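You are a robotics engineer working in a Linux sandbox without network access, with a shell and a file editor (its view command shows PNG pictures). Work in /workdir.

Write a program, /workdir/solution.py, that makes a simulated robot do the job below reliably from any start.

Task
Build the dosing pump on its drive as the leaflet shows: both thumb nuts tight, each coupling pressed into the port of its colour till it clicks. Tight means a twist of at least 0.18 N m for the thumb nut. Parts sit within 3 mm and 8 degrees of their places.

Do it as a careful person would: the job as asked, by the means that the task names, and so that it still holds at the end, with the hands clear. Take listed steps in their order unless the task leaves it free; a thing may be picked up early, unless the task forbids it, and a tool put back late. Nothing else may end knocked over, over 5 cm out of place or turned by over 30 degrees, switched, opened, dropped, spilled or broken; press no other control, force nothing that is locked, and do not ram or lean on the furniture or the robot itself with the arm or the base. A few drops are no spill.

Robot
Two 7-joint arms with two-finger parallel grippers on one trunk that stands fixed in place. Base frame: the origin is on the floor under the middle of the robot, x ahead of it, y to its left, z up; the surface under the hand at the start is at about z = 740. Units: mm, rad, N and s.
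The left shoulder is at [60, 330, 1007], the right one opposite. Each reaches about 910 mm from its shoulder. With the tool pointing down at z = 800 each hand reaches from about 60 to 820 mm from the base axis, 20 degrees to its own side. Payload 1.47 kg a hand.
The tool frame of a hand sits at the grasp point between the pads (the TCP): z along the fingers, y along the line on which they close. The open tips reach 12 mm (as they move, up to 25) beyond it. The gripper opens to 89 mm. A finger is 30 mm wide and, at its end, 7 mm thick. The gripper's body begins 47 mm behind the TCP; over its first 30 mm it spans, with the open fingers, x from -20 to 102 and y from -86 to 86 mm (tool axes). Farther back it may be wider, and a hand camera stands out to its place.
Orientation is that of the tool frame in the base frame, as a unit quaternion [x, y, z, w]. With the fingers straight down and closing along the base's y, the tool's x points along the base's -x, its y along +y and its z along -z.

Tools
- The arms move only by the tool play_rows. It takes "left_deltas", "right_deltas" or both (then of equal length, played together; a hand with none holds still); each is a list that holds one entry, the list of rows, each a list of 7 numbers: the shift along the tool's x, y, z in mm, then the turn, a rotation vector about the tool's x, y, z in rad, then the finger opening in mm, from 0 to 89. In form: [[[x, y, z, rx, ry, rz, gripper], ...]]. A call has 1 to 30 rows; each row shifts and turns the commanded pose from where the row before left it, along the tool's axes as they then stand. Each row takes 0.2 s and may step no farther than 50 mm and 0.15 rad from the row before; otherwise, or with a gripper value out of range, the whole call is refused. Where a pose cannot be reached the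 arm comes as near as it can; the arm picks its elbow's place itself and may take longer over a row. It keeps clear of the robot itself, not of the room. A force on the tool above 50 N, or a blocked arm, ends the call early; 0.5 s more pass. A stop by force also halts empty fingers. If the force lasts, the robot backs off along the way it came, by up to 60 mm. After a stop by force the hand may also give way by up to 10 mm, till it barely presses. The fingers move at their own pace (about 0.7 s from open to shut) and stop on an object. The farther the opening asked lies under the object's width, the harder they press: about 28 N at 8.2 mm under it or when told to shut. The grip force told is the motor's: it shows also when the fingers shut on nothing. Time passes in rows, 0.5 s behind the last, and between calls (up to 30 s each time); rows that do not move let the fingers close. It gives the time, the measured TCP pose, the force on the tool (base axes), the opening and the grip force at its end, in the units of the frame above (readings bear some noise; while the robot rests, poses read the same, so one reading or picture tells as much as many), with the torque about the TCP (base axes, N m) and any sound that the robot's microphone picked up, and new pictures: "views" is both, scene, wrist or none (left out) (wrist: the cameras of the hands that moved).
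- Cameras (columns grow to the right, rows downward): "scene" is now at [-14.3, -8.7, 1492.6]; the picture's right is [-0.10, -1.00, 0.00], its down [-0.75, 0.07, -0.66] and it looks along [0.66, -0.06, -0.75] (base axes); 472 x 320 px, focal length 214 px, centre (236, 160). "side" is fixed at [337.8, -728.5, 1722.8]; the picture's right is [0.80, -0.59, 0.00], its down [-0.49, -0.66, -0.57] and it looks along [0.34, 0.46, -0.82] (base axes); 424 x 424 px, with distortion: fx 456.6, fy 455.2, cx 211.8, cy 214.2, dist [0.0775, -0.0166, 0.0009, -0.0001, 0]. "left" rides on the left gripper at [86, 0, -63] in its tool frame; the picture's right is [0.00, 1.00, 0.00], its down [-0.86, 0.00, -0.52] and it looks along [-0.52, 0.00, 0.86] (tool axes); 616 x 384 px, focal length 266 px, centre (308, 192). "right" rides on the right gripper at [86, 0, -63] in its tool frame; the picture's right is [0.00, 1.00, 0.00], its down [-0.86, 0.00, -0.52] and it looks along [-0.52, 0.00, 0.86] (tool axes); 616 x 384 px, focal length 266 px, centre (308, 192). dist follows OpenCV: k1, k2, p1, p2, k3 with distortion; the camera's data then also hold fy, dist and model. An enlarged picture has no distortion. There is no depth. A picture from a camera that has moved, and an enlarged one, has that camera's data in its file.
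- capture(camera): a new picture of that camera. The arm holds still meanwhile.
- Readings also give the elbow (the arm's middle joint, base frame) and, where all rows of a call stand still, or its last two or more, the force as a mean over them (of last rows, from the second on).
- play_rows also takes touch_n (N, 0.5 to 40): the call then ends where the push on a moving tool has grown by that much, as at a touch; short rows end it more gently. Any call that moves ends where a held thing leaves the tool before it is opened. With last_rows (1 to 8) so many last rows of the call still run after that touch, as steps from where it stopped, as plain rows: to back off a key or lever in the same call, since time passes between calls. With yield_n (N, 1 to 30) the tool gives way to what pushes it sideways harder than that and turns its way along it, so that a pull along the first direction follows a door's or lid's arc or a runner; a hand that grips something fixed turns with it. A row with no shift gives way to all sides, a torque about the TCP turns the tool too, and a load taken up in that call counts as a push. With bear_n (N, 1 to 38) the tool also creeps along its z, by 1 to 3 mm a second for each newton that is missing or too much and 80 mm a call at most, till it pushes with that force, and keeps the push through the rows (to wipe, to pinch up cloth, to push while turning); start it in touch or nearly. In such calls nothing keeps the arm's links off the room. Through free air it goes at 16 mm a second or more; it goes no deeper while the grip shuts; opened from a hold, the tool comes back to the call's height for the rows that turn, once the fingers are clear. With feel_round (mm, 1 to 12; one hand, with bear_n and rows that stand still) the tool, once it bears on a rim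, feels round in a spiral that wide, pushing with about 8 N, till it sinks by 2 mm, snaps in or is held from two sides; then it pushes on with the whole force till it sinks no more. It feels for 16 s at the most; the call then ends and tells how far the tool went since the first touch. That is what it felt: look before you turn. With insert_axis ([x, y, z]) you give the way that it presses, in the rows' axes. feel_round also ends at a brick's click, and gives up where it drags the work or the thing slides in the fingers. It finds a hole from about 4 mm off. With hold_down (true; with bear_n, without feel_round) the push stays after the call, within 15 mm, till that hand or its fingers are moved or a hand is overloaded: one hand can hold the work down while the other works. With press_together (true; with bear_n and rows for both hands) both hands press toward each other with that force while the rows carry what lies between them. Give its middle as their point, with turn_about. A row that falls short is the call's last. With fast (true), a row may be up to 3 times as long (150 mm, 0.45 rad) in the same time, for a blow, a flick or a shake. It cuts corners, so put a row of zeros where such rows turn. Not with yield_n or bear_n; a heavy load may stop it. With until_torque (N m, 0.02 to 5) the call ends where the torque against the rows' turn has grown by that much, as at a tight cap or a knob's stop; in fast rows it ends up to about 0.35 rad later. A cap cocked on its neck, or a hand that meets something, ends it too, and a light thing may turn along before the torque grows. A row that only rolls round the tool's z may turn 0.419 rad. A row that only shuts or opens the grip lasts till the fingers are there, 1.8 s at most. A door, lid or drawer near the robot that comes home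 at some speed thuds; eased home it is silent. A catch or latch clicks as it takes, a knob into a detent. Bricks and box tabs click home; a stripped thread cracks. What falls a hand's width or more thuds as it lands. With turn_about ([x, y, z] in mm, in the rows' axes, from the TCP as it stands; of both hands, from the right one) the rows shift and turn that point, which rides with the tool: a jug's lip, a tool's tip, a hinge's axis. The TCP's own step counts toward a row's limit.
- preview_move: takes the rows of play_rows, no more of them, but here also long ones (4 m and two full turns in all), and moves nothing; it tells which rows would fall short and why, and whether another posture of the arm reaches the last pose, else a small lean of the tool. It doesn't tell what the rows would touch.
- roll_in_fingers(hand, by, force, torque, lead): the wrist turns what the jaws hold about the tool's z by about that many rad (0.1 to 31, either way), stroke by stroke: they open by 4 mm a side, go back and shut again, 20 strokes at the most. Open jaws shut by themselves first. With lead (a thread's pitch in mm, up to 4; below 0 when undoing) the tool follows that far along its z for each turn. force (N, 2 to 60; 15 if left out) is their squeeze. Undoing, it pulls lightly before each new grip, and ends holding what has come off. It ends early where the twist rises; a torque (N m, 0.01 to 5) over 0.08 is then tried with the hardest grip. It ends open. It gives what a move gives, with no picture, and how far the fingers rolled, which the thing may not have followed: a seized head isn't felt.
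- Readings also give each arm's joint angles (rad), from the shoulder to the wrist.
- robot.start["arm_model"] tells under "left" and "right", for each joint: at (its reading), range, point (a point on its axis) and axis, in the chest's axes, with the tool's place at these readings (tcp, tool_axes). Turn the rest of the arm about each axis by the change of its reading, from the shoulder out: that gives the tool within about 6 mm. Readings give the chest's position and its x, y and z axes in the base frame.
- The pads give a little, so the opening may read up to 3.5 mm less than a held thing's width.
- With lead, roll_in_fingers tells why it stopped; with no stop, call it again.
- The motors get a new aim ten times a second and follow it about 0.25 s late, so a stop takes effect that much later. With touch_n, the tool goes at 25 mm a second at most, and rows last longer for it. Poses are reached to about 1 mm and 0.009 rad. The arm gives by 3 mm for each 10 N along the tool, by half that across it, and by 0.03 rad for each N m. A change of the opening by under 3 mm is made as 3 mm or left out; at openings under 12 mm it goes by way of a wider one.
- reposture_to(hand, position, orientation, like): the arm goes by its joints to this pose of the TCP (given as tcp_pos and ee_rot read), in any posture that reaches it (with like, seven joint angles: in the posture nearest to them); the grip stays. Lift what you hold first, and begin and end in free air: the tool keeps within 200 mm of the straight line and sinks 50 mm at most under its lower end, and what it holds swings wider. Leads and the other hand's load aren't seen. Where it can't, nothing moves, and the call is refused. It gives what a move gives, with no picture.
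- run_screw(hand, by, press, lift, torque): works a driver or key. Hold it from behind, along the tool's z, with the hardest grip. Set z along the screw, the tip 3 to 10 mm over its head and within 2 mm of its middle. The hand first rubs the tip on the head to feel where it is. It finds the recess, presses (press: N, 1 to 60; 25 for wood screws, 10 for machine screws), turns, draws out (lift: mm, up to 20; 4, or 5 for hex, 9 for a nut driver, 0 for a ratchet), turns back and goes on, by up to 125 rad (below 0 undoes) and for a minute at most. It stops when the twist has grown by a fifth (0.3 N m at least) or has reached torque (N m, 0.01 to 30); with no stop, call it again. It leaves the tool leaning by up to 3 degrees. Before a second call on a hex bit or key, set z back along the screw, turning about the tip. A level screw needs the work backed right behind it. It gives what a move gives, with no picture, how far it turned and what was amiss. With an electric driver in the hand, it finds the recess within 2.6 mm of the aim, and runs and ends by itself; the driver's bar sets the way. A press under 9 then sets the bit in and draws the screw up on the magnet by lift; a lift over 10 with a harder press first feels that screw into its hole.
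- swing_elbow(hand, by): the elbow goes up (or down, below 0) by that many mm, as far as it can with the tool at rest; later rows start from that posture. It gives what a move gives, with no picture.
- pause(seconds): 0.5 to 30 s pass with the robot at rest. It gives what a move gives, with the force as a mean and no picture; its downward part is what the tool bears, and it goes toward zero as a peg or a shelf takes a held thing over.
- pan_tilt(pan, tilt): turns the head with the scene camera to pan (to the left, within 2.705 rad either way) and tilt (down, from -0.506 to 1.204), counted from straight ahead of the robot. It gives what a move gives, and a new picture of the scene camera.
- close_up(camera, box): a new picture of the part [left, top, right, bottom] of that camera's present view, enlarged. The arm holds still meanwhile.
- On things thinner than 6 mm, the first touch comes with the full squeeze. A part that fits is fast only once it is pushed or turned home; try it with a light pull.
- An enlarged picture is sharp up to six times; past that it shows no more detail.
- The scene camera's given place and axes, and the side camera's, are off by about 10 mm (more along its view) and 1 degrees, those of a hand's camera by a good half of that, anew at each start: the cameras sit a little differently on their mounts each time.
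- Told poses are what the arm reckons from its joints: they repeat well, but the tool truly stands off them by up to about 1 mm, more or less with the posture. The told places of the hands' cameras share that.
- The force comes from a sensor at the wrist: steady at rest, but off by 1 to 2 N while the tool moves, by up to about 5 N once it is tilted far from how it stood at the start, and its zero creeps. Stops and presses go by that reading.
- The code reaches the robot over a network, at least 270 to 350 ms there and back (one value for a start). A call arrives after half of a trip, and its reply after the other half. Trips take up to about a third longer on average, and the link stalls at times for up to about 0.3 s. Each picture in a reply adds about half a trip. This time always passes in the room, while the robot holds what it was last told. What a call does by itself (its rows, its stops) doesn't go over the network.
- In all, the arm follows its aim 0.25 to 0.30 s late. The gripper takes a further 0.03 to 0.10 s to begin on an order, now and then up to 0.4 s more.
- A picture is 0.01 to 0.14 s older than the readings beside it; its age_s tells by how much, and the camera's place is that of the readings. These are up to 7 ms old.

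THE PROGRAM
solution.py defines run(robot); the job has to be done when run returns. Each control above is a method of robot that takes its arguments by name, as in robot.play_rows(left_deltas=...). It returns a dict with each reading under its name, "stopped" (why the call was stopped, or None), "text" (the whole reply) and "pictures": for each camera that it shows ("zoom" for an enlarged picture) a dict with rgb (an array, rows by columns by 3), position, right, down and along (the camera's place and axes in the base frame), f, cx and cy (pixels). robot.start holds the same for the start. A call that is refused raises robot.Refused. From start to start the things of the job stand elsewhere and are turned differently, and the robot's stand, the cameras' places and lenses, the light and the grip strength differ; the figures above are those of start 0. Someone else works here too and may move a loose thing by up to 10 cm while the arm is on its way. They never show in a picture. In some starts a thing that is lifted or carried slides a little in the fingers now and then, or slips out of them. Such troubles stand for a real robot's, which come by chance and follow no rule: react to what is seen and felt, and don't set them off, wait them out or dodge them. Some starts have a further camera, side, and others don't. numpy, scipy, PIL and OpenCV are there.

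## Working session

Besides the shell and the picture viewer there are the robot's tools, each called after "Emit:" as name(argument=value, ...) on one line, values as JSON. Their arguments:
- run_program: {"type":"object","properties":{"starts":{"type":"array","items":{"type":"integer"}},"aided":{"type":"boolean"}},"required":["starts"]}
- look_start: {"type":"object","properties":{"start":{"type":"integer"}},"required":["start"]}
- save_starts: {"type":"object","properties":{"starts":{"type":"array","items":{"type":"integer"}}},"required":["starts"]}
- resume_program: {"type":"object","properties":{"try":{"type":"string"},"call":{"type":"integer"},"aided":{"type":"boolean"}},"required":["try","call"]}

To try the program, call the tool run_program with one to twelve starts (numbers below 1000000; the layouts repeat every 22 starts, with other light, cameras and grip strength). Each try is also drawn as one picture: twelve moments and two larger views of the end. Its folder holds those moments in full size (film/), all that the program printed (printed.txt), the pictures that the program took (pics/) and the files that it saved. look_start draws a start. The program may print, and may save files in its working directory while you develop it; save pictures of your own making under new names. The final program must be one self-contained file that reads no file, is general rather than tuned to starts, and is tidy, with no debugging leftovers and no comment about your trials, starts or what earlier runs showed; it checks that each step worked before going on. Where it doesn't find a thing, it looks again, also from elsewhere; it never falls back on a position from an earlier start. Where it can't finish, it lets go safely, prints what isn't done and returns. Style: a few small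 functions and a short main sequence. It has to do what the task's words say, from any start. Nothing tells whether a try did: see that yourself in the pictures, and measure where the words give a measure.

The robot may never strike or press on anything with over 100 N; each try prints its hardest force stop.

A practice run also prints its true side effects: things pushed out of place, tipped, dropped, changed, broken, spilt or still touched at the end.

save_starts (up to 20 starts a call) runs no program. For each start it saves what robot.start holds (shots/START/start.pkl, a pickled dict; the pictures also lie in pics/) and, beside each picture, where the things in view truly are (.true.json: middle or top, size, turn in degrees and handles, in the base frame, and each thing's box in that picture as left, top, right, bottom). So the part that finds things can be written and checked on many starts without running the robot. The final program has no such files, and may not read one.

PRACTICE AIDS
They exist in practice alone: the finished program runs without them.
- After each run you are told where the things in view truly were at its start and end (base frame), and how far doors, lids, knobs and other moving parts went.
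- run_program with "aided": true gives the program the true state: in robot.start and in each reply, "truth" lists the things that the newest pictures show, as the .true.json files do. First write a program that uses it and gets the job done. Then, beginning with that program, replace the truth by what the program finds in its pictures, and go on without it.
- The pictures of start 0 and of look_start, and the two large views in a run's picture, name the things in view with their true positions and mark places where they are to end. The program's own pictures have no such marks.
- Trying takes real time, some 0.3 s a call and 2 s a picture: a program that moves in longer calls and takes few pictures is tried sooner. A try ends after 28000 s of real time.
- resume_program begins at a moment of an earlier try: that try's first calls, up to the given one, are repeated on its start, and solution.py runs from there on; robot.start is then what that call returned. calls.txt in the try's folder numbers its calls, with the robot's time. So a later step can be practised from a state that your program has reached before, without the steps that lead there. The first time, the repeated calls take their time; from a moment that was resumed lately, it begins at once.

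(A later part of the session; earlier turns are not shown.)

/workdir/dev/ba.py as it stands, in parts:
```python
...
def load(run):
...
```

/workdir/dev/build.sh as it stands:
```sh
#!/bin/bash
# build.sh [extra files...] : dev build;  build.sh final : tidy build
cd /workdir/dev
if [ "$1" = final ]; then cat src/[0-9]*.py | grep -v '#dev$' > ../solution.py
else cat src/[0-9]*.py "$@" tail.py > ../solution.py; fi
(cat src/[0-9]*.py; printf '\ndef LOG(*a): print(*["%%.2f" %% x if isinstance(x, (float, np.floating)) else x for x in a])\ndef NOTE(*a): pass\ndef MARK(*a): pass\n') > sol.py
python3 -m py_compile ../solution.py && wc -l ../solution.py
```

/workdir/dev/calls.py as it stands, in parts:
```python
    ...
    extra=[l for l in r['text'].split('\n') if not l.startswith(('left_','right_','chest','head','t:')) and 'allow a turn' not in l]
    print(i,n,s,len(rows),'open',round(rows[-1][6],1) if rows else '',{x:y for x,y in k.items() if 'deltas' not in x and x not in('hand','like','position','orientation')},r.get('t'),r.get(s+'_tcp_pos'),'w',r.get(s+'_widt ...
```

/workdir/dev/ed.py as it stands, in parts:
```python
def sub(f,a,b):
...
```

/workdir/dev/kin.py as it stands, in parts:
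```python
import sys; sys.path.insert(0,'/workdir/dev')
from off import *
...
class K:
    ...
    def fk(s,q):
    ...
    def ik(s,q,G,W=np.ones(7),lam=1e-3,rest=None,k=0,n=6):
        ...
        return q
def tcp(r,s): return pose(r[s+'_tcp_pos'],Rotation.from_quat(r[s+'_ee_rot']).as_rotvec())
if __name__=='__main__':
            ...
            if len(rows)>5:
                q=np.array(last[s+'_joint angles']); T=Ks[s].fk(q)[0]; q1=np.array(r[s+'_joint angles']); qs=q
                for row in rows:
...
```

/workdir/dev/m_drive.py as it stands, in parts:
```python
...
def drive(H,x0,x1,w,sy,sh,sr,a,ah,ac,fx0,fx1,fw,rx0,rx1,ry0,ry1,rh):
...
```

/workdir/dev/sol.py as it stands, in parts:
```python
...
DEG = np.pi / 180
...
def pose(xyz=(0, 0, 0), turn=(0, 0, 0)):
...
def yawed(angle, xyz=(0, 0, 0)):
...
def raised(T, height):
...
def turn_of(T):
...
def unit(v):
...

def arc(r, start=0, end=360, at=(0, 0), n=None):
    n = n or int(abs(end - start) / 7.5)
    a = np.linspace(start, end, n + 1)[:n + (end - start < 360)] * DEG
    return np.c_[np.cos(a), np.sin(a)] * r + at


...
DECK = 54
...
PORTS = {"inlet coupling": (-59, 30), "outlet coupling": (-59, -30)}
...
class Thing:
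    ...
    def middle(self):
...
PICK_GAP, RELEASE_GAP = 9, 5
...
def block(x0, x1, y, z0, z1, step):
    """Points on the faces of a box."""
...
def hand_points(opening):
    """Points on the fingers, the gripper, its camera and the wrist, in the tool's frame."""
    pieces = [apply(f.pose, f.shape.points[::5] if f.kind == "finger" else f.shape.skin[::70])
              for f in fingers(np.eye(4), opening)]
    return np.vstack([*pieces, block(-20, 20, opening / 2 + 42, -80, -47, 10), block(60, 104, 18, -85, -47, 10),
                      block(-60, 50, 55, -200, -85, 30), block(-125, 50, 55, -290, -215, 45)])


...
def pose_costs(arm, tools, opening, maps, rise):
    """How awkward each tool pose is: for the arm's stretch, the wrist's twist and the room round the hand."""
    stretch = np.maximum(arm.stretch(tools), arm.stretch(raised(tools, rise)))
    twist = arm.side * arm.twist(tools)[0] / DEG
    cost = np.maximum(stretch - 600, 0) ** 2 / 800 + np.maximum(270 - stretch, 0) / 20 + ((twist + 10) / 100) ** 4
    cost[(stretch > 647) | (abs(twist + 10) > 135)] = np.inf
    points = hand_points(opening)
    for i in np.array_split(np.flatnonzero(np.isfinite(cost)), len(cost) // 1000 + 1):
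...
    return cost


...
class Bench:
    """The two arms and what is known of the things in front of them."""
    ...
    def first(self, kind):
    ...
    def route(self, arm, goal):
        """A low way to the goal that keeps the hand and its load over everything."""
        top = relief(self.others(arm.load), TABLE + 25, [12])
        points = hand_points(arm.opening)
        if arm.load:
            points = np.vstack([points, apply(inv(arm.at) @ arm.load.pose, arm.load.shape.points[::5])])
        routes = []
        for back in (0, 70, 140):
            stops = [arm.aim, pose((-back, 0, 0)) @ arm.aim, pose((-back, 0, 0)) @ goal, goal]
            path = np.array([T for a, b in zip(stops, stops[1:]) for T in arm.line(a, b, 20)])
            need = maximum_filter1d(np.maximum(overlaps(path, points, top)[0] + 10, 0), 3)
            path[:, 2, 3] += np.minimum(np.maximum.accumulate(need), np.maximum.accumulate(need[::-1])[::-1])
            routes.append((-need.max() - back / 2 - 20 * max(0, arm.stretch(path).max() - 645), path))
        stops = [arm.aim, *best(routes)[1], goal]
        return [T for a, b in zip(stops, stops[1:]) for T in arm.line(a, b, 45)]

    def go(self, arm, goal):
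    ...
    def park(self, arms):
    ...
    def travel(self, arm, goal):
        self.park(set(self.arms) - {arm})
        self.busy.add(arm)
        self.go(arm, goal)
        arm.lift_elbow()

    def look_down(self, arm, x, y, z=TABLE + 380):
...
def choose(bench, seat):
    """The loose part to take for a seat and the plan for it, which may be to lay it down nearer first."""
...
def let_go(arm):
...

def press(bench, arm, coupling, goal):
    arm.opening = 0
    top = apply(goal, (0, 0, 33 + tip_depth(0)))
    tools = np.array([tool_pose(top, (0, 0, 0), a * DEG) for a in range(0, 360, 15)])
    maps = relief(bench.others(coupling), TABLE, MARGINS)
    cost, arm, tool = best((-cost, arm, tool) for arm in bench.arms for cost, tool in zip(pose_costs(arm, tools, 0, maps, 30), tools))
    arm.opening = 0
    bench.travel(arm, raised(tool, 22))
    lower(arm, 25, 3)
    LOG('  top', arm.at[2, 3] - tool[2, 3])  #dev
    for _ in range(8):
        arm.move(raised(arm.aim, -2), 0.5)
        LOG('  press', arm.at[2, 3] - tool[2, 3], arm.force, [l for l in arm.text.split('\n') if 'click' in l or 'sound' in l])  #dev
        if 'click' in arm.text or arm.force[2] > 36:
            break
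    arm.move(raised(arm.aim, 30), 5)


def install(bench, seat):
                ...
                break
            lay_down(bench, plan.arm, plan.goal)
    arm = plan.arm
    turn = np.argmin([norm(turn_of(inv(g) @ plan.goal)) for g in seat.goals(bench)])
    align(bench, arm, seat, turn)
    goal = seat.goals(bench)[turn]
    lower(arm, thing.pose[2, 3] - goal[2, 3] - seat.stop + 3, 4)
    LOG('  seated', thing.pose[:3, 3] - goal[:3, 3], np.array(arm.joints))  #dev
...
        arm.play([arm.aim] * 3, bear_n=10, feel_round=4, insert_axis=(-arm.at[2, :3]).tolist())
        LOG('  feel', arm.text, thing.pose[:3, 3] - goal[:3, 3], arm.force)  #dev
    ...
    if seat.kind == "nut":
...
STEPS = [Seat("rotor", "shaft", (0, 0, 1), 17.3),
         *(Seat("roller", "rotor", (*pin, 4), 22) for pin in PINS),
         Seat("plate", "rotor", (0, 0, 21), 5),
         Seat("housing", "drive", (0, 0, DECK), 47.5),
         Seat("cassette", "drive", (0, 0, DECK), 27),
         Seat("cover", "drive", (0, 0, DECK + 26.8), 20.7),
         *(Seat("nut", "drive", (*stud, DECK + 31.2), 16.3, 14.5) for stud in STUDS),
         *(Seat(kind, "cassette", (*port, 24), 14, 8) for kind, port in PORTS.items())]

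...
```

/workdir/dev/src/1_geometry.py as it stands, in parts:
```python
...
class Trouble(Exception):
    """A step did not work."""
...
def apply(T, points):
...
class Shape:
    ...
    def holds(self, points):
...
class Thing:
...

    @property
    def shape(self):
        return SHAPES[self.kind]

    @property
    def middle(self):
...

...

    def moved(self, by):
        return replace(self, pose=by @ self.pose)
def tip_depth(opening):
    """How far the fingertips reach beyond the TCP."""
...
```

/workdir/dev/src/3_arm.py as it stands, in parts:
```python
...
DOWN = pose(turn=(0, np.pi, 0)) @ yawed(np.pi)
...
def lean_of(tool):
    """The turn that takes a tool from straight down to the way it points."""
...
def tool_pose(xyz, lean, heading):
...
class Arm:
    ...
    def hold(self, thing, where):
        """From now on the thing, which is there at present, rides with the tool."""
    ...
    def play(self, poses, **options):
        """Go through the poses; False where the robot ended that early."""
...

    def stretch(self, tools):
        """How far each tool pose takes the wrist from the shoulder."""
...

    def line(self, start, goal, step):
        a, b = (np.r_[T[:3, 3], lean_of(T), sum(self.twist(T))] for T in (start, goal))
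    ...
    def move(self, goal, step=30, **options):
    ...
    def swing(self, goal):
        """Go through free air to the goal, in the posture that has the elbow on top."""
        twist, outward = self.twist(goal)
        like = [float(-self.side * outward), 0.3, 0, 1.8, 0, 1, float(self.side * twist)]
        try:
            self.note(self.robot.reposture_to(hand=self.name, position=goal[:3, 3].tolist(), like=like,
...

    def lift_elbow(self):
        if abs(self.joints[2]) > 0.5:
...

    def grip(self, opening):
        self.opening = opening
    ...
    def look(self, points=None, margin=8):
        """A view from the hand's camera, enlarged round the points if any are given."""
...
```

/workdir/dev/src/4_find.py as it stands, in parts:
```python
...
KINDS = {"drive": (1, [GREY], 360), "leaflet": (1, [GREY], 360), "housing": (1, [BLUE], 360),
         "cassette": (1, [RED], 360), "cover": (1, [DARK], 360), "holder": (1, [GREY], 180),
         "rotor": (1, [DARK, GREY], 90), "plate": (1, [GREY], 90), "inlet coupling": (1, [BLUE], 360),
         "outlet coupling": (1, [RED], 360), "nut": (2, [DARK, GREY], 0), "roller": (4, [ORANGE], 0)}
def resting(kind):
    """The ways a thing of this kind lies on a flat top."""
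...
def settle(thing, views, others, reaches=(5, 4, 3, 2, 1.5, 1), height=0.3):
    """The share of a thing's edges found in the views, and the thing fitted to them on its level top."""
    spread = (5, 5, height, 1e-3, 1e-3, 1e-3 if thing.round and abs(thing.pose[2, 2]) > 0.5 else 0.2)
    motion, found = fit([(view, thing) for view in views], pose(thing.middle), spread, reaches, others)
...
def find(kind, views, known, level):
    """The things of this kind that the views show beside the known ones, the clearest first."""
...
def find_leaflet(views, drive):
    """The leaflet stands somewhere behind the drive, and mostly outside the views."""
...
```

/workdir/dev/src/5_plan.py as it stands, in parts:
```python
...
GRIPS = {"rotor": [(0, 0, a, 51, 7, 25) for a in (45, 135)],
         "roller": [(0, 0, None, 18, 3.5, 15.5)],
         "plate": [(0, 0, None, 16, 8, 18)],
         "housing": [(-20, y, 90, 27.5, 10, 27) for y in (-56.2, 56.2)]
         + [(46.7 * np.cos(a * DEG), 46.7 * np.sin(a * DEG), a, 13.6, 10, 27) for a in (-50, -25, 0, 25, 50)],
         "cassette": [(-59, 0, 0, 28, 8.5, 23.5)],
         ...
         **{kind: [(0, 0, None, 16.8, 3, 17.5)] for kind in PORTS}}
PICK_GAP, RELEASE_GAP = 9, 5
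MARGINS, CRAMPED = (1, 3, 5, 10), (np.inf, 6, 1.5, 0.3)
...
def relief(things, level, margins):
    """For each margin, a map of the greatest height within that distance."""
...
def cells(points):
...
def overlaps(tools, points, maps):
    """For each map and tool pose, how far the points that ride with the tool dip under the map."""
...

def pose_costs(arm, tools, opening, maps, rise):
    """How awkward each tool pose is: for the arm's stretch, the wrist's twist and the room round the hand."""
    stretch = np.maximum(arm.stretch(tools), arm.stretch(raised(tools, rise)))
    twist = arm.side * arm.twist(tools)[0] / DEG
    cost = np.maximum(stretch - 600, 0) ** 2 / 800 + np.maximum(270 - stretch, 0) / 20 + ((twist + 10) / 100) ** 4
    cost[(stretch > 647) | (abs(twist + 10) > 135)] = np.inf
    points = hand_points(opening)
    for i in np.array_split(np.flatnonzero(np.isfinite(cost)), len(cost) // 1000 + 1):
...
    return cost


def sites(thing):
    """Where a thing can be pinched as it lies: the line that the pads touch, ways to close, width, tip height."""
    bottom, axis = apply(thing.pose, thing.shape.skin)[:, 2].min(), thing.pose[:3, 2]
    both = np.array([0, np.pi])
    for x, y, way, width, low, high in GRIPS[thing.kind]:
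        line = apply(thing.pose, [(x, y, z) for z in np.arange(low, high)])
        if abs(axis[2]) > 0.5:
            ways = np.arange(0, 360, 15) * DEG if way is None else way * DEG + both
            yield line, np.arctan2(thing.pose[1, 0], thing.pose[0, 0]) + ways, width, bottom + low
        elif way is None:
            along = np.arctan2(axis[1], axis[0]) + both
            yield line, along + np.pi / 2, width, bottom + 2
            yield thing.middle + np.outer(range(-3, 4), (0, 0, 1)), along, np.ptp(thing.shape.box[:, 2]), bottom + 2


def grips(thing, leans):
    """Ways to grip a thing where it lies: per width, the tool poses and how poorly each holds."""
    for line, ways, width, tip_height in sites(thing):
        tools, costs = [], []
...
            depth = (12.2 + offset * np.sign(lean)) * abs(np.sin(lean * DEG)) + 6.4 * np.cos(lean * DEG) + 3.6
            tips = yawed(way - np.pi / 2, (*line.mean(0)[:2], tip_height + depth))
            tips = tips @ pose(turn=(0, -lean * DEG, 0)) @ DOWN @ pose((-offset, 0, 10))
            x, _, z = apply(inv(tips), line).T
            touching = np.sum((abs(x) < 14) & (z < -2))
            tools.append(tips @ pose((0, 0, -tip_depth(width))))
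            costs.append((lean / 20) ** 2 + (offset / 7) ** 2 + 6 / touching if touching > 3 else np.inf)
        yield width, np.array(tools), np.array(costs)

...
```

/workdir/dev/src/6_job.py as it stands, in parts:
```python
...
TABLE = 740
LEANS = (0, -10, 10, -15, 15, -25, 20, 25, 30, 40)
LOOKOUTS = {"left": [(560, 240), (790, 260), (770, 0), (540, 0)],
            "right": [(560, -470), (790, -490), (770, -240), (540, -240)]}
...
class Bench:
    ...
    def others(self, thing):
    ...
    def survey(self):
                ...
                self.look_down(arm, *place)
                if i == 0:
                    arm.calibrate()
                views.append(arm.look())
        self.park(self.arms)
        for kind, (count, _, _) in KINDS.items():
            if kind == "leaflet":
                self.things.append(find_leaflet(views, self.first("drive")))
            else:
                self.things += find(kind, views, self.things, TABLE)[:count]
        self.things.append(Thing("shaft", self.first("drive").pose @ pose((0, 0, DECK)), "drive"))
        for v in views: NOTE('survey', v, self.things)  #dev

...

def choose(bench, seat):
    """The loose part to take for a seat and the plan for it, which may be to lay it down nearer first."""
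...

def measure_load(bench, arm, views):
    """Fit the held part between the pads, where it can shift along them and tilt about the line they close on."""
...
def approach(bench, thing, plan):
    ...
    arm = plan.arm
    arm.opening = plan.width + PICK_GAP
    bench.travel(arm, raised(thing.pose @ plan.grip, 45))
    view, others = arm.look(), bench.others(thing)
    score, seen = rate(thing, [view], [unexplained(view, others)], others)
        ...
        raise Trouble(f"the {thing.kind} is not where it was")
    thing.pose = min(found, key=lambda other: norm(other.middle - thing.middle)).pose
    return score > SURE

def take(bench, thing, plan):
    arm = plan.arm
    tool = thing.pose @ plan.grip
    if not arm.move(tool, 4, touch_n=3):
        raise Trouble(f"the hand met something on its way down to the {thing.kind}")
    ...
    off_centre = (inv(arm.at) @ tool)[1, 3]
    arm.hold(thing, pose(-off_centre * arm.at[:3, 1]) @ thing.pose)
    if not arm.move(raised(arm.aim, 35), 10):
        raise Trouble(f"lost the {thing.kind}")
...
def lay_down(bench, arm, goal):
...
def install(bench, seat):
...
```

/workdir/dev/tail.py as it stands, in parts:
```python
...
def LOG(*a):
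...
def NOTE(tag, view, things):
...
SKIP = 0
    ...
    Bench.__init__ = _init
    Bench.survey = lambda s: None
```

View /tmp/s.png

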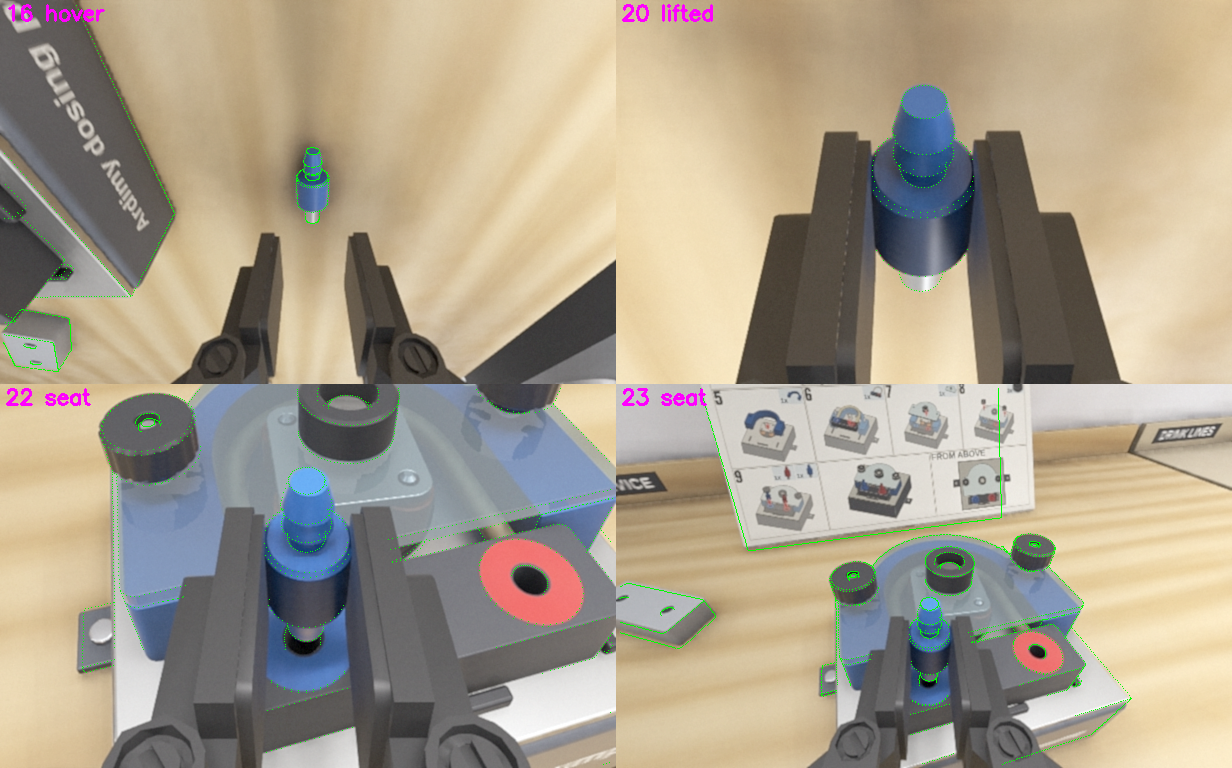

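```bash
cd /workdir; export OMP_NUM_THREADS=1; cat > /tmp/a.py <<'E'
import sys; sys.path.insert(0,'dev')
from kin import *
st=pickle.load(open('shots/0/start.pkl','rb'))
class R: start=st
arms=[Arm(R,n) for n in ('left','right')]
def posture(self,tools):
    x,y,z=np.moveaxis(tools[:,:3,:3],2,0)
    flange=tools[:,:3,3]-247*z-self.shoulder
    fore=flange
    for _ in range(8):
        hinge=unit(np.cross(fore,z))
        wrist=flange+76*np.cross(hinge,z)
        d=norm(wrist,axis=1); out=np.arctan2(wrist[:,1],wrist[:,0]); up=np.arcsin(wrist[:,2]/d)
        a=np.arccos(np.clip((297.6**2+d*d-351.2**2)/(2*297.6*d),-1,1)); b=np.arccos(np.clip((351.2**2+d*d-297.6**2)/(2*351.2*d),-1,1))
        pitch=up-b-12.75*DEG
        fore=np.c_[np.cos(out)*np.cos(pitch),np.sin(out)*np.cos(pitch),np.sin(pitch)]
    level=np.c_[-np.sin(out),np.cos(out),0*out]
    q5=np.arctan2((np.cross(level,hinge)*fore).sum(1),(level*hinge).sum(1))
    q7=np.arctan2((np.cross(hinge,-y)*z).sum(1),(hinge*-y).sum(1))
    return d,np.c_[-self.side*out,np.pi/2-up-a-10.2*DEG,0*d,a+b+10.2*DEG+12.75*DEG,-self.side*q5,np.arccos((fore*z).sum(1)),-self.side*q7]
if __name__=='__main__':
  for a in arms:
    k=K(st,a.name)
    for T in [tool_pose((600,0,850),(0.4,-0.3,0),0.5),tool_pose((500,100*a.side,800),(-0.7,-0.1,0),-1)]:
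        d,q=posture(a,T[None]); print(q[0],(inv(T)@k.fk(q[0])[0])[:3,3],turn_of(inv(T)@k.fk(q[0])[0]))
  for port in [(551,-240),(551,20),(651,-240),(651,20),(601,-130)]:
    for lean in (65,80):
        for a in arms:
            s=''
            for az in range(-90,91,15):
                T=pose((*port,840))@yawed(az*DEG)@pose(turn=(0,-lean*DEG,0))@DOWN
                d,q=posture(a,T[None]); q=q[0]/DEG
                s+=f'|{az}:{d[0]:.0f} {q[4]:.0f},{q[5]:.0f},{q[6]:.0f}' if d[0]<645 and abs(q[4])<150 else ''
            print(port,lean,a.name[0],s)
E
python3 /tmp/a.py
```

```text
[ 0.71  0.7   0.    1.44 -0.56  1.11  1.49] [ 0.06 -0.18 -0.34] [-0. -0. -0.]
[ 0.31  0.3   0.    2.29  1.31  0.65 -1.83] [ 0.02  0.26 -0.3 ] [-0.  0.  0.]
[ 0.54  0.45  0.    1.95  0.61  0.32 -0.5 ] [ 0.02 -0.31 -0.45] [ 0.  0. -0.]
[ 0.73  0.61  0.    1.76 -0.6   1.28  2.06] [ 0.02  0.19 -0.33] [ 0.  0. -0.]
(551, -240) 65 l |-90:564 97,44,-126|-75:549 118,31,-135|-60:554 147,19,-154|-30:549 -129,25,141|-15:555 -105,38,129|0:580 -87,52,122|15:621 -73,69,116
(551, -240) 65 r |-90:531 -50,93,144|-75:479 -60,82,144|-60:428 -73,71,145|-45:381 -89,62,148|-30:342 -108,53,152|-15:318 -132,46,160|30:313 142,44,-163|45:331 117,50,-155|60:364 96,59,-149|75:409 78,68,-146|90:459 64,77,-144
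(551, -240) 80 l |-90:560 112,58,-140|-75:536 134,49,-152|-30:530 -145,45,158|-15:548 -121,54,145|0:581 -102,64,134|15:626 -86,77,123
(551, -240) 80 r |-90:555 -56,105,145|-75:500 -66,94,148|-60:444 -78,85,152|-45:389 -93,78,158|-30:341 -112,73,164|-15:303 -135,70,170|30:291 145,69,-172|45:325 121,71,-166|60:370 100,76,-160|75:422 84,82,-154|90:478 70,90,-150
(551, 20) 65 l |-90:456 86,62,-140|-75:419 104,52,-145|-60:397 127,43,-153|-15:390 -146,38,162|0:402 -120,45,151|15:429 -98,55,144|30:470 -81,65,139|45:519 -67,77,137|60:572 -57,90,135|75:624 -49,106,133
(551, 20) 65 r |-60:603 -55,95,132|-45:550 -65,80,134|-30:499 -77,68,136|-15:456 -94,56,140|0:426 -114,46,147|15:413 -139,38,157|60:415 132,40,-154|75:433 108,49,-145|90:466 89,59,-139
(551, 20) 80 l |-90:463 93,76,-150|-75:417 112,69,-157|-60:381 134,64,-164|0:391 -127,66,162|15:430 -106,71,154|30:479 -89,79,148|45:534 -75,89,142|60:591 -65,102,137
(551, 20) 80 r |-60:621 -65,106,131|-45:564 -73,92,138|-30:508 -86,81,144|-15:458 -102,72,151|0:418 -122,65,159|15:390 -145,61,167|60:396 139,62,-165|75:427 117,67,-156|90:471 97,74,-149
(651, -240) 65 l |-90:630 81,49,-108|-75:609 97,32,-116|-60:612 125,16,-133|-30:616 -133,14,140|-15:607 -100,30,117|0:626 -83,47,109
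(651, -240) 65 r |-90:609 -53,98,132|-75:556 -62,83,134|-60:505 -74,70,136|-45:460 -90,59,140|-30:427 -110,48,146|-15:409 -134,39,155|30:408 138,38,-157|45:423 113,47,-147|60:454 93,57,-141|75:497 77,68,-137|90:548 64,81,-134
(651, -240) 80 l |-90:630 100,58,-123|-75:603 120,45,-137|-60:593 145,35,-154|-30:593 -149,33,157|-15:601 -123,43,139|0:625 -102,56,125
(651, -240) 80 r |-90:629 -63,110,130|-75:572 -71,95,138|-60:516 -83,83,143|-45:464 -98,74,150|-30:421 -118,67,157|-15:390 -140,62,166|30:386 144,61,-167|45:415 121,66,-158|60:456 101,72,-151|75:507 85,81,-144|90:563 72,93,-139
(651, 20) 65 l |-90:544 79,65,-130|-75:504 95,52,-135|-60:479 116,41,-142|-45:473 142,31,-155|0:476 -123,37,145|15:495 -101,48,137|30:530 -84,61,131|45:577 -70,75,127|60:629 -60,92,122
(651, 20) 65 r |-45:603 -67,79,123|-30:555 -80,63,128|-15:517 -96,50,133|0:495 -117,38,141|15:491 -144,28,155|45:491 146,28,-157|60:494 119,37,-142|75:515 98,49,-134|90:551 81,62,-128
(651, 20) 80 l |-90:550 89,77,-138|-75:503 106,67,-146|-60:468 127,59,-155|0:461 -134,57,158|15:491 -112,64,149|30:535 -94,74,141|45:587 -80,86,133|60:643 -72,102,121
(651, 20) 80 r |-45:614 -78,89,128|-30:560 -91,75,137|-15:515 -108,65,145|0:483 -129,57,155|60:481 131,56,-156|75:512 110,64,-146|90:556 92,74,-137
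(601, -130) 65 l |-90:546 90,53,-128|-75:519 109,40,-135|-60:512 134,29,-147|-15:512 -123,33,142|0:527 -101,45,132|15:560 -84,58,126|30:605 -70,74,121
(601, -130) 65 r |-90:631 -48,109,133|-75:580 -55,93,135|-60:527 -65,79,137|-45:476 -78,67,139|-30:433 -95,57,143|-15:403 -115,47,149|0:388 -140,39,159|45:391 132,41,-156|60:410 109,50,-147|75:445 89,60,-142|90:490 74,71,-138
(601, -130) 80 l |-90:546 103,66,-140|-75:511 122,57,-150|-60:491 146,50,-161|-15:497 -136,53,157|0:523 -114,60,146|15:563 -96,71,137|30:613 -82,84,127
(601, -130) 80 r |-75:599 -63,105,136|-60:543 -72,92,141|-45:486 -85,81,147|-30:436 -102,73,153|-15:394 -122,67,161|0:365 -146,63,169|45:372 138,64,-166|60:405 116,68,-158|75:450 97,75,-151|90:503 81,84,-145
```

```bash
cd /workdir/dev; python3 - <<'E'
from ed import sub
s=open('src/3_arm.py').read()
a=s.index('    def stretch(self, tools):'); b=s.index('    def line(self')
s=s[:a]+'''    def posture(self, tools):
        """For each tool pose, the joint angles with the elbow on top, and how far the wrist is from the shoulder."""
        y, z = tools[:, :3, 1], tools[:, :3, 2]
        forearm = flange = tools[:, :3, 3] - 247 * z - self.shoulder
        for _ in range(5):
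            hinge = unit(np.cross(forearm, z))
            wrist = flange + 76 * np.cross(hinge, z)
            stretch, out = norm(wrist, axis=1), np.arctan2(wrist[:, 1], wrist[:, 0])
            upper, lower = (np.arccos(np.clip((a * a + stretch ** 2 - b * b) / (2 * a * stretch), -1, 1)) + bend
                            for a, b, bend in ((297.6, 351.2, 0.178), (351.2, 297.6, 0.223)))
            rise = np.arcsin(wrist[:, 2] / stretch)
            forearm = np.c_[np.cos(rise - lower)[:, None] * np.c_[np.cos(out), np.sin(out)], np.sin(rise - lower)]
        roll = angle_about(forearm, np.c_[-np.sin(out), np.cos(out), 0 * out], hinge)
        joints = np.c_[out, np.pi / 2 - rise - upper, 0 * out, upper + lower, roll,
                       angle_about(hinge, forearm, z), angle_about(z, hinge, -y)]
        return joints * (-self.side) ** np.arange(1, 8), stretch

    def strain(self, tools):
        """How near each tool pose takes the arm to the end of its reach, to a joint's end or to a singularity."""
        joints, stretch = self.posture(tools)
        _, shoulder, _, _, roll, bend, spin = joints.T
        spin = np.maximum(abs(spin), abs(self.twist(tools)[0]))
        near = np.maximum([(stretch - 600) / 28, (0.25 - shoulder) / 0.15, (0.55 - bend) / 0.15], 0)
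        beyond = (stretch > 647) | (abs(roll) > 2.3) | (spin > 2.7)
        return (near ** 2).sum(0) + (roll / 1.75) ** 4 + (spin / 1.9) ** 4 + np.where(beyond, np.inf, 0)

    def twist(self, tool):
        """The tool's heading, counted from straight out of the shoulder, and that direction."""
        wrist = tool[..., :3, 3] - 247 * tool[..., :3, 2] - self.shoulder
        outward = np.arctan2(wrist[..., 1], wrist[..., 0])
        heading = np.arctan2(tool[..., 1, 0] + tool[..., 0, 1], tool[..., 0, 0] - tool[..., 1, 1])
        return (heading - outward + np.pi) % (2 * np.pi) - np.pi, outward

'''+s[b:]
a=s.index('    def lift_elbow'); b=s.index('    def grip(self')
s=s[:a]+s[b:]
open('src/3_arm.py','w').write(s)
sub('3_arm.py','''        twist, outward = self.twist(goal)
        like = [float(-self.side * outward), 0.3, 0, 1.8, 0, 1, float(self.side * twist)]
''','''        like = self.posture(goal[None])[0][0].tolist()
''')
sub('1_geometry.py','''def arc(r,''','''def angle_about(axis, a, b):
    return np.arctan2((np.cross(a, b) * axis).sum(-1), (a * b).sum(-1))


def arc(r,''')
sub('5_plan.py','''    stretch = np.maximum(arm.stretch(tools), arm.stretch(raised(tools, rise)))
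    twist = arm.side * arm.twist(tools)[0] / DEG
    cost = np.maximum(stretch - 600, 0) ** 2 / 800 + np.maximum(270 - stretch, 0) / 20 + ((twist + 10) / 100) ** 4
    cost[(stretch > 647) | (abs(twist + 10) > 135)] = np.inf
    points = hand_points(opening)
''','''    cost, points = np.maximum(arm.strain(tools), arm.strain(raised(tools, rise))), hand_points(opening)
''')
sub('5_plan.py','''block(-60, 50, 55, -200, -85, 30), block(-125, 50, 55, -290, -215, 45)])''','''block(-55, 55, 55, -290, -85, 30)])''')
sub('6_job.py','''        for back in (0, 70, 140):
            stops = [arm.aim, pose((-back, 0, 0)) @ arm.aim, pose((-back, 0, 0)) @ goal, goal]
''','''        for back, lean in product((0, 70, 140), (1, 0)):
            via = [tool_pose(T[:3, 3] - (back, 0, 0), lean * lean_of(T), sum(arm.twist(T))) for T in (arm.aim, goal)]
            stops = [arm.aim, *via, goal]
''')
sub('6_job.py','''            routes.append((-need.max() - back / 2 - 20 * max(0, arm.stretch(path).max() - 645), path))
''','''            strain = np.minimum(arm.strain(path), 30)
            routes.append((-need.max() / 20 - len(path) / 10 - strain.max() - (strain == 30).sum(), path))
''')
sub('6_job.py','''        self.go(arm, goal)
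        arm.lift_elbow()
''','''        self.go(arm, goal)
''')
sub('6_job.py','''def press(bench, arm, coupling, goal):
    arm.opening = 0
''','''def press(bench, arm, coupling, goal):
''')
sub('6_job.py','''    arm.opening = 0
    bench.travel(arm, raised(tool, 22))
''','''    bench.travel(arm, raised(tool, 22))
    arm.grip(0)
''')
sub('6_job.py','14, 8) for kind','14, 4) for kind')
sub('6_job.py','''    if thing.pose[2, 3] - goal[2, 3] - seat.stop > 3:
        arm.play(''','''    if seat.kind in PORTS: seat.stop = thing.pose[2, 3] - goal[2, 3]
    if thing.pose[2, 3] - goal[2, 3] - seat.stop > 3:
        arm.play(''')
E
grep -n "side) \*\*" src/3_arm.py
cat > mock.py <<'E'
"""Kinematic rehearsal of the job on known layouts: min-norm IK, no vision, no contact."""
import sys,time; sys.path.insert(0,'/workdir/dev')
from kin import *
import sol
ST=pickle.load(open('/workdir/shots/0/start.pkl','rb'))
class Mock:
    class Refused(Exception): pass
    def __init__(s):
        s.start=ST; s.K={n:K(ST,n) for n in ('left','right')}; s.q={n:k.q0.copy() for n,k in s.K.items()}
        s.cmd={n:k.T0.copy() for n,k in s.K.items()}; s.w={'left':89,'right':89}; s.reset()
    def reset(s): s.worst=dict(err=0,dev=0,lim=0,q2=9,q6=9,top=0,rows=0)
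    def reply(s):
        r=dict(stopped=None,text='heard: click twist')
        for n in s.K:
            T=s.cmd[n]; r.update({n+'_tcp_pos':T[:3,3].copy(),n+'_ee_rot':Rotation.from_matrix(T[:3,:3]).as_quat(),n+'_width':s.w[n],n+'_contact_force':[0,0,0],n+'_joint angles':s.q[n].copy()})
        return r
    def play_rows(s,**k):
        n=list(k)[0].split('_')[0]; arm=next(a for a in s.bench.arms if a.name==n); w=s.worst
        for row in k[n+'_deltas'][0]:
            assert norm(row[:3])<=50 and norm(row[3:6])<=.15,row
            s.cmd[n]=s.cmd[n]@pose(row[:3],row[3:6]); s.w[n]=row[6]; w['rows']+=1
            if norm(row[:6])>1e-6:
                q=s.q[n]=s.K[n].ik(s.q[n],s.cmd[n],n=3,lam=3e-3)
                w['err']=max(w['err'],norm(s.K[n].fk(q)[0][:3,3]-s.cmd[n][:3,3])); w['lim']=max(w['lim'],abs(q[[0,2,4,6]]).max())
                w['dev']=max(w['dev'],abs(q-arm.posture(s.cmd[n][None])[0][0]).max()); w['q2']=min(w['q2'],q[1]); w['q6']=min(w['q6'],q[5])
                if arm.load: w['top']=max(w['top'],arm.load.middle[2]-740,(s.cmd[n]@arm.held)[2,3]-740)
        return s.reply()
    def reposture_to(s,hand,position,orientation,like):
        s.cmd[hand]=pose(position,Rotation.from_quat(orientation).as_rotvec()); s.q[hand]=s.K[hand].ik(np.array(like),s.cmd[hand]); return s.reply()
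    def roll_in_fingers(s,**k): return s.reply()
def rehearse(world,verbose=False):
    R=Mock(); b=R.bench=Bench(R); b.things=[Thing(k,p.copy()) for k,p in world if k!='shaft']; b.things.append(Thing('shaft',b.first('drive').pose@pose((0,0,DECK)),'drive'))
    b.park(b.arms); out=[]
    def fake_take(bench,thing,plan):
        arm=plan.arm; arm.opening=plan.width+PICK_GAP; tool=thing.pose@plan.grip
        bench.travel(arm,raised(tool,45)); arm.move(tool,10); arm.grip(plan.width); arm.hold(thing,thing.pose); arm.move(raised(tool,35),10)
    for seat in STEPS:
        R.reset(); txt=''
        try:
            for n in range(4):
                thing,plan,direct=choose(b,seat); arm=plan.arm
                txt+=f"{arm.name[0]}{plan.cost:.0f}/{norm(lean_of(thing.pose@plan.grip))/DEG:.0f}"+('' if direct else '>')
                fake_take(b,thing,plan)
                goal=plan.goal
                b.travel(arm,raised(goal,12 if not direct else seat.entry+8-seat.stop)@inv(arm.held)); arm.move(goal@inv(arm.held),10); let_go(arm)
                if direct: break
            thing.on=seat.base
            if seat.kind in PORTS: press(b,arm,thing,raised(goal,-seat.stop))
            thing.pose=raised(goal,-seat.stop)
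        except Trouble as t:
            txt+=' TROUBLE '+str(t)
        w=R.worst; flag=''.join(f' {k}={w[k]:.2f}' for k,bad in dict(err=w['err']>1,dev=w['dev']>.9,lim=w['lim']>2.85,q2=w['q2']<0,q6=w['q6']<.2,top=w['top']>165).items() if bad)
        out.append(f"{seat.kind[:3]} {txt}"+(f'[{flag}]' if flag else ''))
    return ' | '.join(out)
def worlds():
    W={}
    for f in sorted(glob.glob('/workdir/dev/worlds*.pkl')): W.update({int(k.split('start')[1])%22:v for k,v in pickle.load(open(f,'rb')).items()})
    return dict(sorted(W.items()))
if __name__=='__main__':
    sol.LOG=lambda *a:None
    W=worlds(); sel=[int(x) for x in sys.argv[2:]] or list(W)[int(sys.argv[1])::2]
    for n in sel:
        t=time.time(); r=rehearse(W[n]); print(n,'%.0fs'%(time.time()-t),r,flush=True)
E
./build.sh; cd ..; export OMP_NUM_THREADS=1; python3 - <<'E'
import sys; sys.path.insert(0,'dev')
from mock import *
R=Mock()
for a in Bench(R).arms:
    T=tool_pose((600,0,850),(0.4,-0.3,0),0.5); q=a.posture(T[None])[0][0]; print(q,(inv(T)@R.K[a.name].fk(q)[0])[:3,3])
E
(python3 dev/mock.py 0 > /tmp/m0 2>&1 & python3 dev/mock.py 1 > /tmp/m1 2>&1; wait); cat /tmp/m0 /tmp/m1
```

```text
74:        return joints * (-self.side) ** np.arange(1, 8), stretch
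1141 ../solution.py
[ 0.71  0.7   0.    1.44 -0.56  1.11  1.49] [-0.07 -0.19 -0.2 ]
[ 0.54  0.45  0.    1.96  0.59  0.32 -0.48] [-1.12  1.62 -0.37]
3 25s rot r0/0[ q2=-0.00] | rol r2/10 | rol l1/0 | rol l3/10 | rol l3/15 | pla l1/0 | hou r5/0 | cas r6/25 | cov r2/0 | nut l1/0 | nut l1/0>r1/0 | inl  TROUBLE found no way to take the inlet coupling | out l2/15>l6/15
5 31s rot r0/0 | rol l1/0 | rol r3/10 | rol l2/15 | rol r4/20 | pla r1/0 | hou r6/0 | cas r2/0 | cov r1/0 | nut r1/0 | nut l1/0>r1/0 | inl l9/40 | out l2/15>l5/10
7 30s rot r1/10 | rol r1/0 | rol l2/0 | rol l3/10 | rol l4/20 | pla r1/0 | hou l4/15 | cas r3/10 | cov r1/10 | nut r1/0 | nut l1/10>r1/0 | inl l4/10 | out l3/15>l3/10>l3/10>l3/10>
9 25s rot r2/15 | rol r1/0 | rol r3/0 | rol r5/0 | rol l9/30 | pla l4/25 | hou r4/15 | cas r1/0 | cov r1/10 | nut r3/0 | nut r7/25>r1/0 | inl l3/10 | out l3/15[ q2=-0.01]
12 33s rot r0/0[ q2=-0.05] | rol r1/0 | rol r2/10 | rol r2/15 | rol r2/0 | pla r1/0 | hou r7/0 | cas r3/0 | cov r1/0 | nut l1/0>r3/0[ q2=-0.01] | nut r2/15>r1/0 | inl l3/10 | out l3/10[ q2=-0.11]
15 16s rot r0/0 | rol r2/15 | rol l3/10 | rol l6/15 | rol l7/25 | pla r1/10 | hou l5/30 | cas r4/0 | cov r1/0 | nut r1/0 | nut r2/0 | inl l3/10 | out l3/10[ q2=-0.04]
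4 22s rot r1/0 | rol r1/10 | rol l1/0 | rol l3/15 | rol l3/20 | pla r4/25 | hou r4/15 | cas r2/0 | cov r1/10 | nut l1/0 | nut l1/0>r1/0 | inl l3/10>r3/10 | out l4/10
6 28s rot l0/0 | rol r1/10 | rol l1/0 | rol l2/10 | rol l3/10 | pla l1/0 | hou l3/15 | cas r1/0 | cov r1/0 | nut l1/0 | nut l3/20>r1/0 | inl l3/10 | out l5/10
8 28s rot r0/0 | rol r1/10 | rol r1/0 | rol r2/10 | rol r3/0 | pla l3/20 | hou r4/0 | cas r3/10 | cov r1/0 | nut r1/0 | nut l1/0>r3/0[ q2=-0.01] | inl r3/10 | out l4/10[ q2=-0.12]
10 39s rot l1/10 | rol r1/0 | rol l1/0 | rol r2/10 | rol r8/10 | pla l1/10 | hou r6/15 | cas r2/0 | cov r1/0 | nut l1/0 | nut l1/0>r1/0[ q2=-0.00] | inl r1/10>l1/10>l6/10[ dev=0.93] | out l2/10
14 31s rot l2/20 | rol r1/0 | rol l1/0 | rol l3/10 | rol r3/10 | pla l1/10 | hou r5/15 | cas r1/0 | cov r1/0 | nut r1/0 | nut r1/0 | inl l3/10>l3/0>l3/0>l3/0> | out r3/10
21 35s rot r0/0 | rol r1/0 | rol r2/10 | rol r1/0 | rol r4/20 | pla r1/0 | hou r9/0 | cas r3/0 | cov r1/0 | nut r1/0 | nut l2/15>r3/0[ q2=-0.01] | inl  TROUBLE found no way to take the inlet coupling | out l3/10[ q2=-0.16]
```

```bash
cd /workdir/dev; python3 - <<'E'
from ed import sub
s=open('src/5_plan.py').read()
a=s.index('def pose_costs')
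s=s[:a]+'''def pose_costs(arm, tools, opening, maps, rise):
    """How awkward each tool pose is, for the arm and for the room round the hand."""
    shape, tools = tools.shape[:-2], tools.reshape(-1, 4, 4)
    cost, points = np.maximum(arm.strain(tools), arm.strain(raised(tools, rise))), hand_points(opening)
    for i in np.array_split(np.flatnonzero(np.isfinite(cost)), len(cost) // 1000 + 1):
        cost[i] += np.where(overlaps(tools[i], points, maps).T > -0.5, CRAMPED, 0).sum(1)
    return cost.reshape(shape)


def sites(thing):
    """Where a thing can be pinched as it lies: the line that the pads touch, ways to close, width, tip height."""
    bottom, axis = apply(thing.pose, thing.shape.skin)[:, 2].min(), thing.pose[:3, 2]
    both = np.array([0, np.pi])
    for x, y, way, width, low, high in GRIPS[thing.kind]:
        line = apply(thing.pose, [(x, y, z) for z in np.arange(low, high)])
        if not thing.lying:
            ways = np.arange(0, 360, 15) * DEG if way is None else way * DEG + both
            yield line, np.arctan2(thing.pose[1, 0], thing.pose[0, 0]) + ways, width, bottom + low
        elif way is None:
            along = np.arctan2(axis[1], axis[0]) + both
            for tip_height in (bottom + 2, bottom + 5):
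                yield line, along + np.pi / 2, width, tip_height
            yield thing.middle + np.outer(range(-3, 4), (0, 0, 1)), along, np.ptp(thing.shape.box[:, 2]), bottom + 2


def grips(thing, leans):
    """Ways to grip a thing as it lies: per width, the tool's poses in the thing's frame and how poorly each holds."""
    for line, ways, width, tip_height in sites(thing):
        tools, costs = [], []
        for way, lean, offset in product(ways, leans, (0, -4, 4, -8, 8, -11, 11) if any(leans) else (0,)):
            depth = (12.2 + offset * np.sign(lean)) * abs(np.sin(lean * DEG)) + 6.4 * np.cos(lean * DEG) + 3.6
            tips = yawed(way - np.pi / 2, (*line.mean(0)[:2], tip_height + depth))
            tips = tips @ pose(turn=(0, -lean * DEG, 0)) @ DOWN @ pose((-offset, 0, 10))
            x, _, z = apply(inv(tips), line).T
            touching = np.sum((abs(x) < 14) & (z < -2))
            tools.append(tips @ pose((0, 0, -tip_depth(width))))
            costs.append((lean / 20) ** 2 + (offset / 7) ** 2 + 6 / touching if touching > 3 else np.inf)
        yield width, inv(thing.pose) @ np.array(tools), np.array(costs)


@dataclass
class Plan:
    """A carry from start to goal, both poses of the part. The grip is the tool's pose in the part's frame."""
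    cost: float = np.inf
    arm: Arm = None
    width: float = 0
    opening: float = 0
    grip: np.ndarray = None
    start: np.ndarray = None
    goal: np.ndarray = None


def cheapest(plans):
    return min(plans, key=lambda plan: plan.cost)


def plans(arms, thing, starts, goals, goal_costs, maps, leans=LEANS, gap=PICK_GAP):
    """For each of the thing's start poses, the best plan to carry it to one of the goals."""
    starts, goals, found = np.array(starts), np.array(goals), [Plan()] * len(starts)
    for arm, (width, held, costs) in product(arms, grips(thing, leans)):
        picks = costs + pose_costs(arm, starts[:, None] @ held, width + gap, maps, 45)
        usable = np.isfinite(picks).any(0)
        if usable.any():
            picks, held = picks[:, usable], held[usable]
            places = pose_costs(arm, goals[:, None] @ held, width + RELEASE_GAP, maps, 20) + np.c_[goal_costs]
            for n, total in enumerate(picks + places.min(0)):
                j = total.argmin()
                plan = Plan(total[j], arm, width, width + gap, held[j], starts[n], goals[places[:, j].argmin()])
                found[n] = cheapest([found[n], plan])
    return found
'''
s=s.replace('PICK_GAP, RELEASE_GAP','LEANS = (0, -10, 10, -15, 15, -25, 20, 25, 30, 40)\nPICK_GAP, RELEASE_GAP',1)
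open('src/5_plan.py','w').write(s)
sub('6_job.py','LEANS = (0, -10, 10, -15, 15, -25, 20, 25, 30, 40)\n','')
sub('1_geometry.py','''    def moved(self, by):''','''    @property
    def lying(self):
        return abs(self.pose[2, 2]) < 0.5

    def moved(self, by):''')
sub('4_find.py','abs(thing.pose[2, 2]) > 0.5','not thing.lying')
s=open('src/6_job.py').read()
a=s.index('def choose'); b=s.index('def measure_load')
s=s[:a]+'''def clearings(bench, thing):
    """Poses in which a thing can be laid on the bare table in front of the drive."""
    rest = resting(thing.kind)[0] @ pose(-thing.shape.middle * (1, 1, thing.kind in PORTS))
    top, = relief(bench.others(thing), TABLE, [int(norm(np.ptp(thing.shape.box, axis=0)) / 2) + 25])
    middle = bench.first("drive").pose[1, 3] / 2
    spots = [np.array([x, middle + y, TABLE]) for x in (480, 440, 400) for y in (0, -70, 70, -140, 140)]
    spots = [spot for spot in spots if top[cells(spot)] <= TABLE][:3]
    return [yawed(a * DEG, spot) @ rest for spot in spots for a in range(0, 360, 30)]


def plan_for(bench, thing, seat):
    """How to carry a thing to its seat, or else to a place from where that is easier; and whether it is direct."""
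    arms, maps = bench.arms, relief(bench.others(thing), TABLE, MARGINS)
    goals, leans = seat.goals(bench, seat.stop), (0,) if seat.kind == "nut" else LEANS
    direct, = plans(arms, thing, [thing.pose], goals, 0, maps, leans)
    stops = clearings(bench, thing) if direct.cost > 8 else []
    if not stops:
        return direct, True
    onward = [plan.cost + 3 for plan in plans(arms, Thing(thing.kind, stops[0]), stops, goals, 0, maps, leans)]
    relays = plans(arms, thing, [thing.pose], stops, onward, maps)
    for skew in (15, 30) if thing.lying else ():
        starts = [yawed(a * DEG, thing.middle) @ pose(-thing.middle) @ thing.pose for a in (-skew, skew)]
        relays += plans(arms, thing, starts, stops, np.add(onward, skew / 4), maps, gap=PICK_GAP + skew / 3)
    plan = cheapest([direct, *relays])
    return plan, plan is direct


def choose(bench, seat):
    options = [(thing, *plan_for(bench, thing, seat)) for thing in bench.things if thing.kind == seat.kind and not thing.on]
    options = [option for option in options if option[1].arm]
    if not options:
        raise Trouble(f"found no way to take the {seat.kind}")
    return min(options, key=lambda option: option[1].cost)


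'''+s[b:]
open('src/6_job.py','w').write(s)
sub('6_job.py','''    arm.opening = plan.width + PICK_GAP
    bench.travel(arm, raised(thing.pose @ plan.grip, 45))
''','''    arm.opening = plan.opening
    bench.travel(arm, raised(plan.start @ plan.grip, 45))
''')
sub('6_job.py','''    thing.pose = min(found, key=lambda other: norm(other.middle - thing.middle)).pose
''','''    seen = min(found, key=lambda other: norm(other.middle - thing.middle))
    plan.start, thing.pose = seen.pose @ inv(thing.pose) @ plan.start, seen.pose
''')
sub('6_job.py','    tool = thing.pose @ plan.grip\n','    tool = plan.start @ plan.grip\n')
sub('6_job.py','@ thing.pose)\n    if not arm.move(raised','@ plan.start)\n    if not arm.move(raised')
sub('6_job.py','''    for seat in STEPS:
        if STEPS.index(seat) < SKIP: continue  #dev
        install(bench, seat)
''','''    for seat in STEPS:
        if STEPS.index(seat) < SKIP: continue  #dev
        for attempt in range(3):
            try:
                install(bench, seat)
                break
            except Trouble as trouble:
                LOG('TROUBLE', trouble)
                print(seat.kind, trouble)
                for arm in bench.busy:
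                    NOTE('trouble', arm.look(), bench.things)
                    if arm.load and arm.width > arm.opening + 3:
                        lay_down(bench, arm, clearings(bench, arm.load)[0])
                    else:
                        let_go(arm)
                bench.park(bench.arms)
                bench.survey()
        else:
            break
''')
sub('6_job.py','''                if i == 0:
''','''                if i == 0 and not self.things:
''')
sub('6_job.py','''        for kind, (count, _, _) in KINDS.items():
            if kind == "leaflet":
                self.things.append(find_leaflet(views, self.first("drive")))
            else:
                self.things += find(kind, views, self.things, TABLE)[:count]
        self.things.append(Thing("shaft", self.first("drive").pose @ pose((0, 0, DECK)), "drive"))
''','''        self.things = [thing for thing in self.things if thing.on]
        for kind, (count, _, _) in KINDS.items():
            missing = count - sum(thing.kind == kind for thing in self.things)
            if missing and kind == "leaflet":
                self.things.append(replace(find_leaflet(views, self.first("drive")), on="table"))
            elif missing:
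                self.things += find(kind, views, self.things, TABLE)[:missing]
            if missing and kind == "drive":
                self.first("drive").on = "table"
                self.things.append(Thing("shaft", self.first("drive").pose @ pose((0, 0, DECK)), "drive"))
''')
m=open('mock.py').read().replace("arm.opening=plan.width+PICK_GAP; tool=thing.pose@plan.grip","arm.opening=plan.opening; tool=plan.start@plan.grip").replace("arm.hold(thing,thing.pose)","arm.hold(thing,plan.start)").replace('''+('' if direct else '>')''','''+('s' if plan.opening>plan.width+PICK_GAP else '')+('' if direct else '>')''').replace("q2=w['q2']<0,","q2=w['q2']<-.2,")
open('mock.py','w').write(m)
E
sed -i "s/    Bench.survey = lambda s: None/    _survey = Bench.survey\n    def _first(s): Bench.survey = _survey\n    Bench.survey = _first/" tail.py
./build.sh; cd ..; export OMP_NUM_THREADS=1; (python3 dev/mock.py 0 3 7 10 > /tmp/m0 2>&1 & python3 dev/mock.py 1 21 14 5 > /tmp/m1 2>&1; wait); cat /tmp/m0 /tmp/m1
```

```text
1192 ../solution.py
3 31s rot r0/0 | rol r2/10 | rol l1/0 | rol l3/10 | rol l3/15 | pla l1/0 | hou r5/0 | cas r6/25 | cov r2/0 | nut l1/0 | nut l4/0>r1/0 | inl l17/0s>r3/10 | out l8/15>r3/10
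7 28s rot r1/10 | rol r1/0 | rol l2/0 | rol l3/10 | rol l4/20 | pla r1/0 | hou l4/15 | cas r3/10 | cov r1/10 | nut r1/0 | nut l5/10>r1/0 | inl l4/10 | out l8/10>l2/10
10 50s rot l1/10 | rol r1/0 | rol l1/0 | rol r2/10 | rol r8/10 | pla l1/10 | hou r6/15 | cas r2/0 | cov r1/0 | nut l1/0 | nut l4/0>r1/0 | inl r6/10>l2/10 | out l2/10
21 45s rot r0/0 | rol r1/0 | rol r2/10 | rol r1/0 | rol r4/20 | pla r1/0 | hou r7/10>l3/15 | cas r3/0 | cov r1/0 | nut r1/0 | nut l6/15>r1/0 | inl l22/30s>l3/10 | out l3/10
14 30s rot l2/20 | rol r1/0 | rol l1/0 | rol l3/10 | rol r3/10 | pla l1/10 | hou r5/15 | cas r1/0 | cov r1/0 | nut r1/0 | nut r1/0 | inl l7/10>l2/10 | out r3/10
5 38s rot r0/0 | rol l1/0 | rol r3/10 | rol l2/15 | rol r4/20 | pla r1/0 | hou r6/0 | cas r2/0 | cov r1/0 | nut r1/0 | nut l4/0>r1/0 | inl r7/10>l3/10 | out l9/15>r3/10
```

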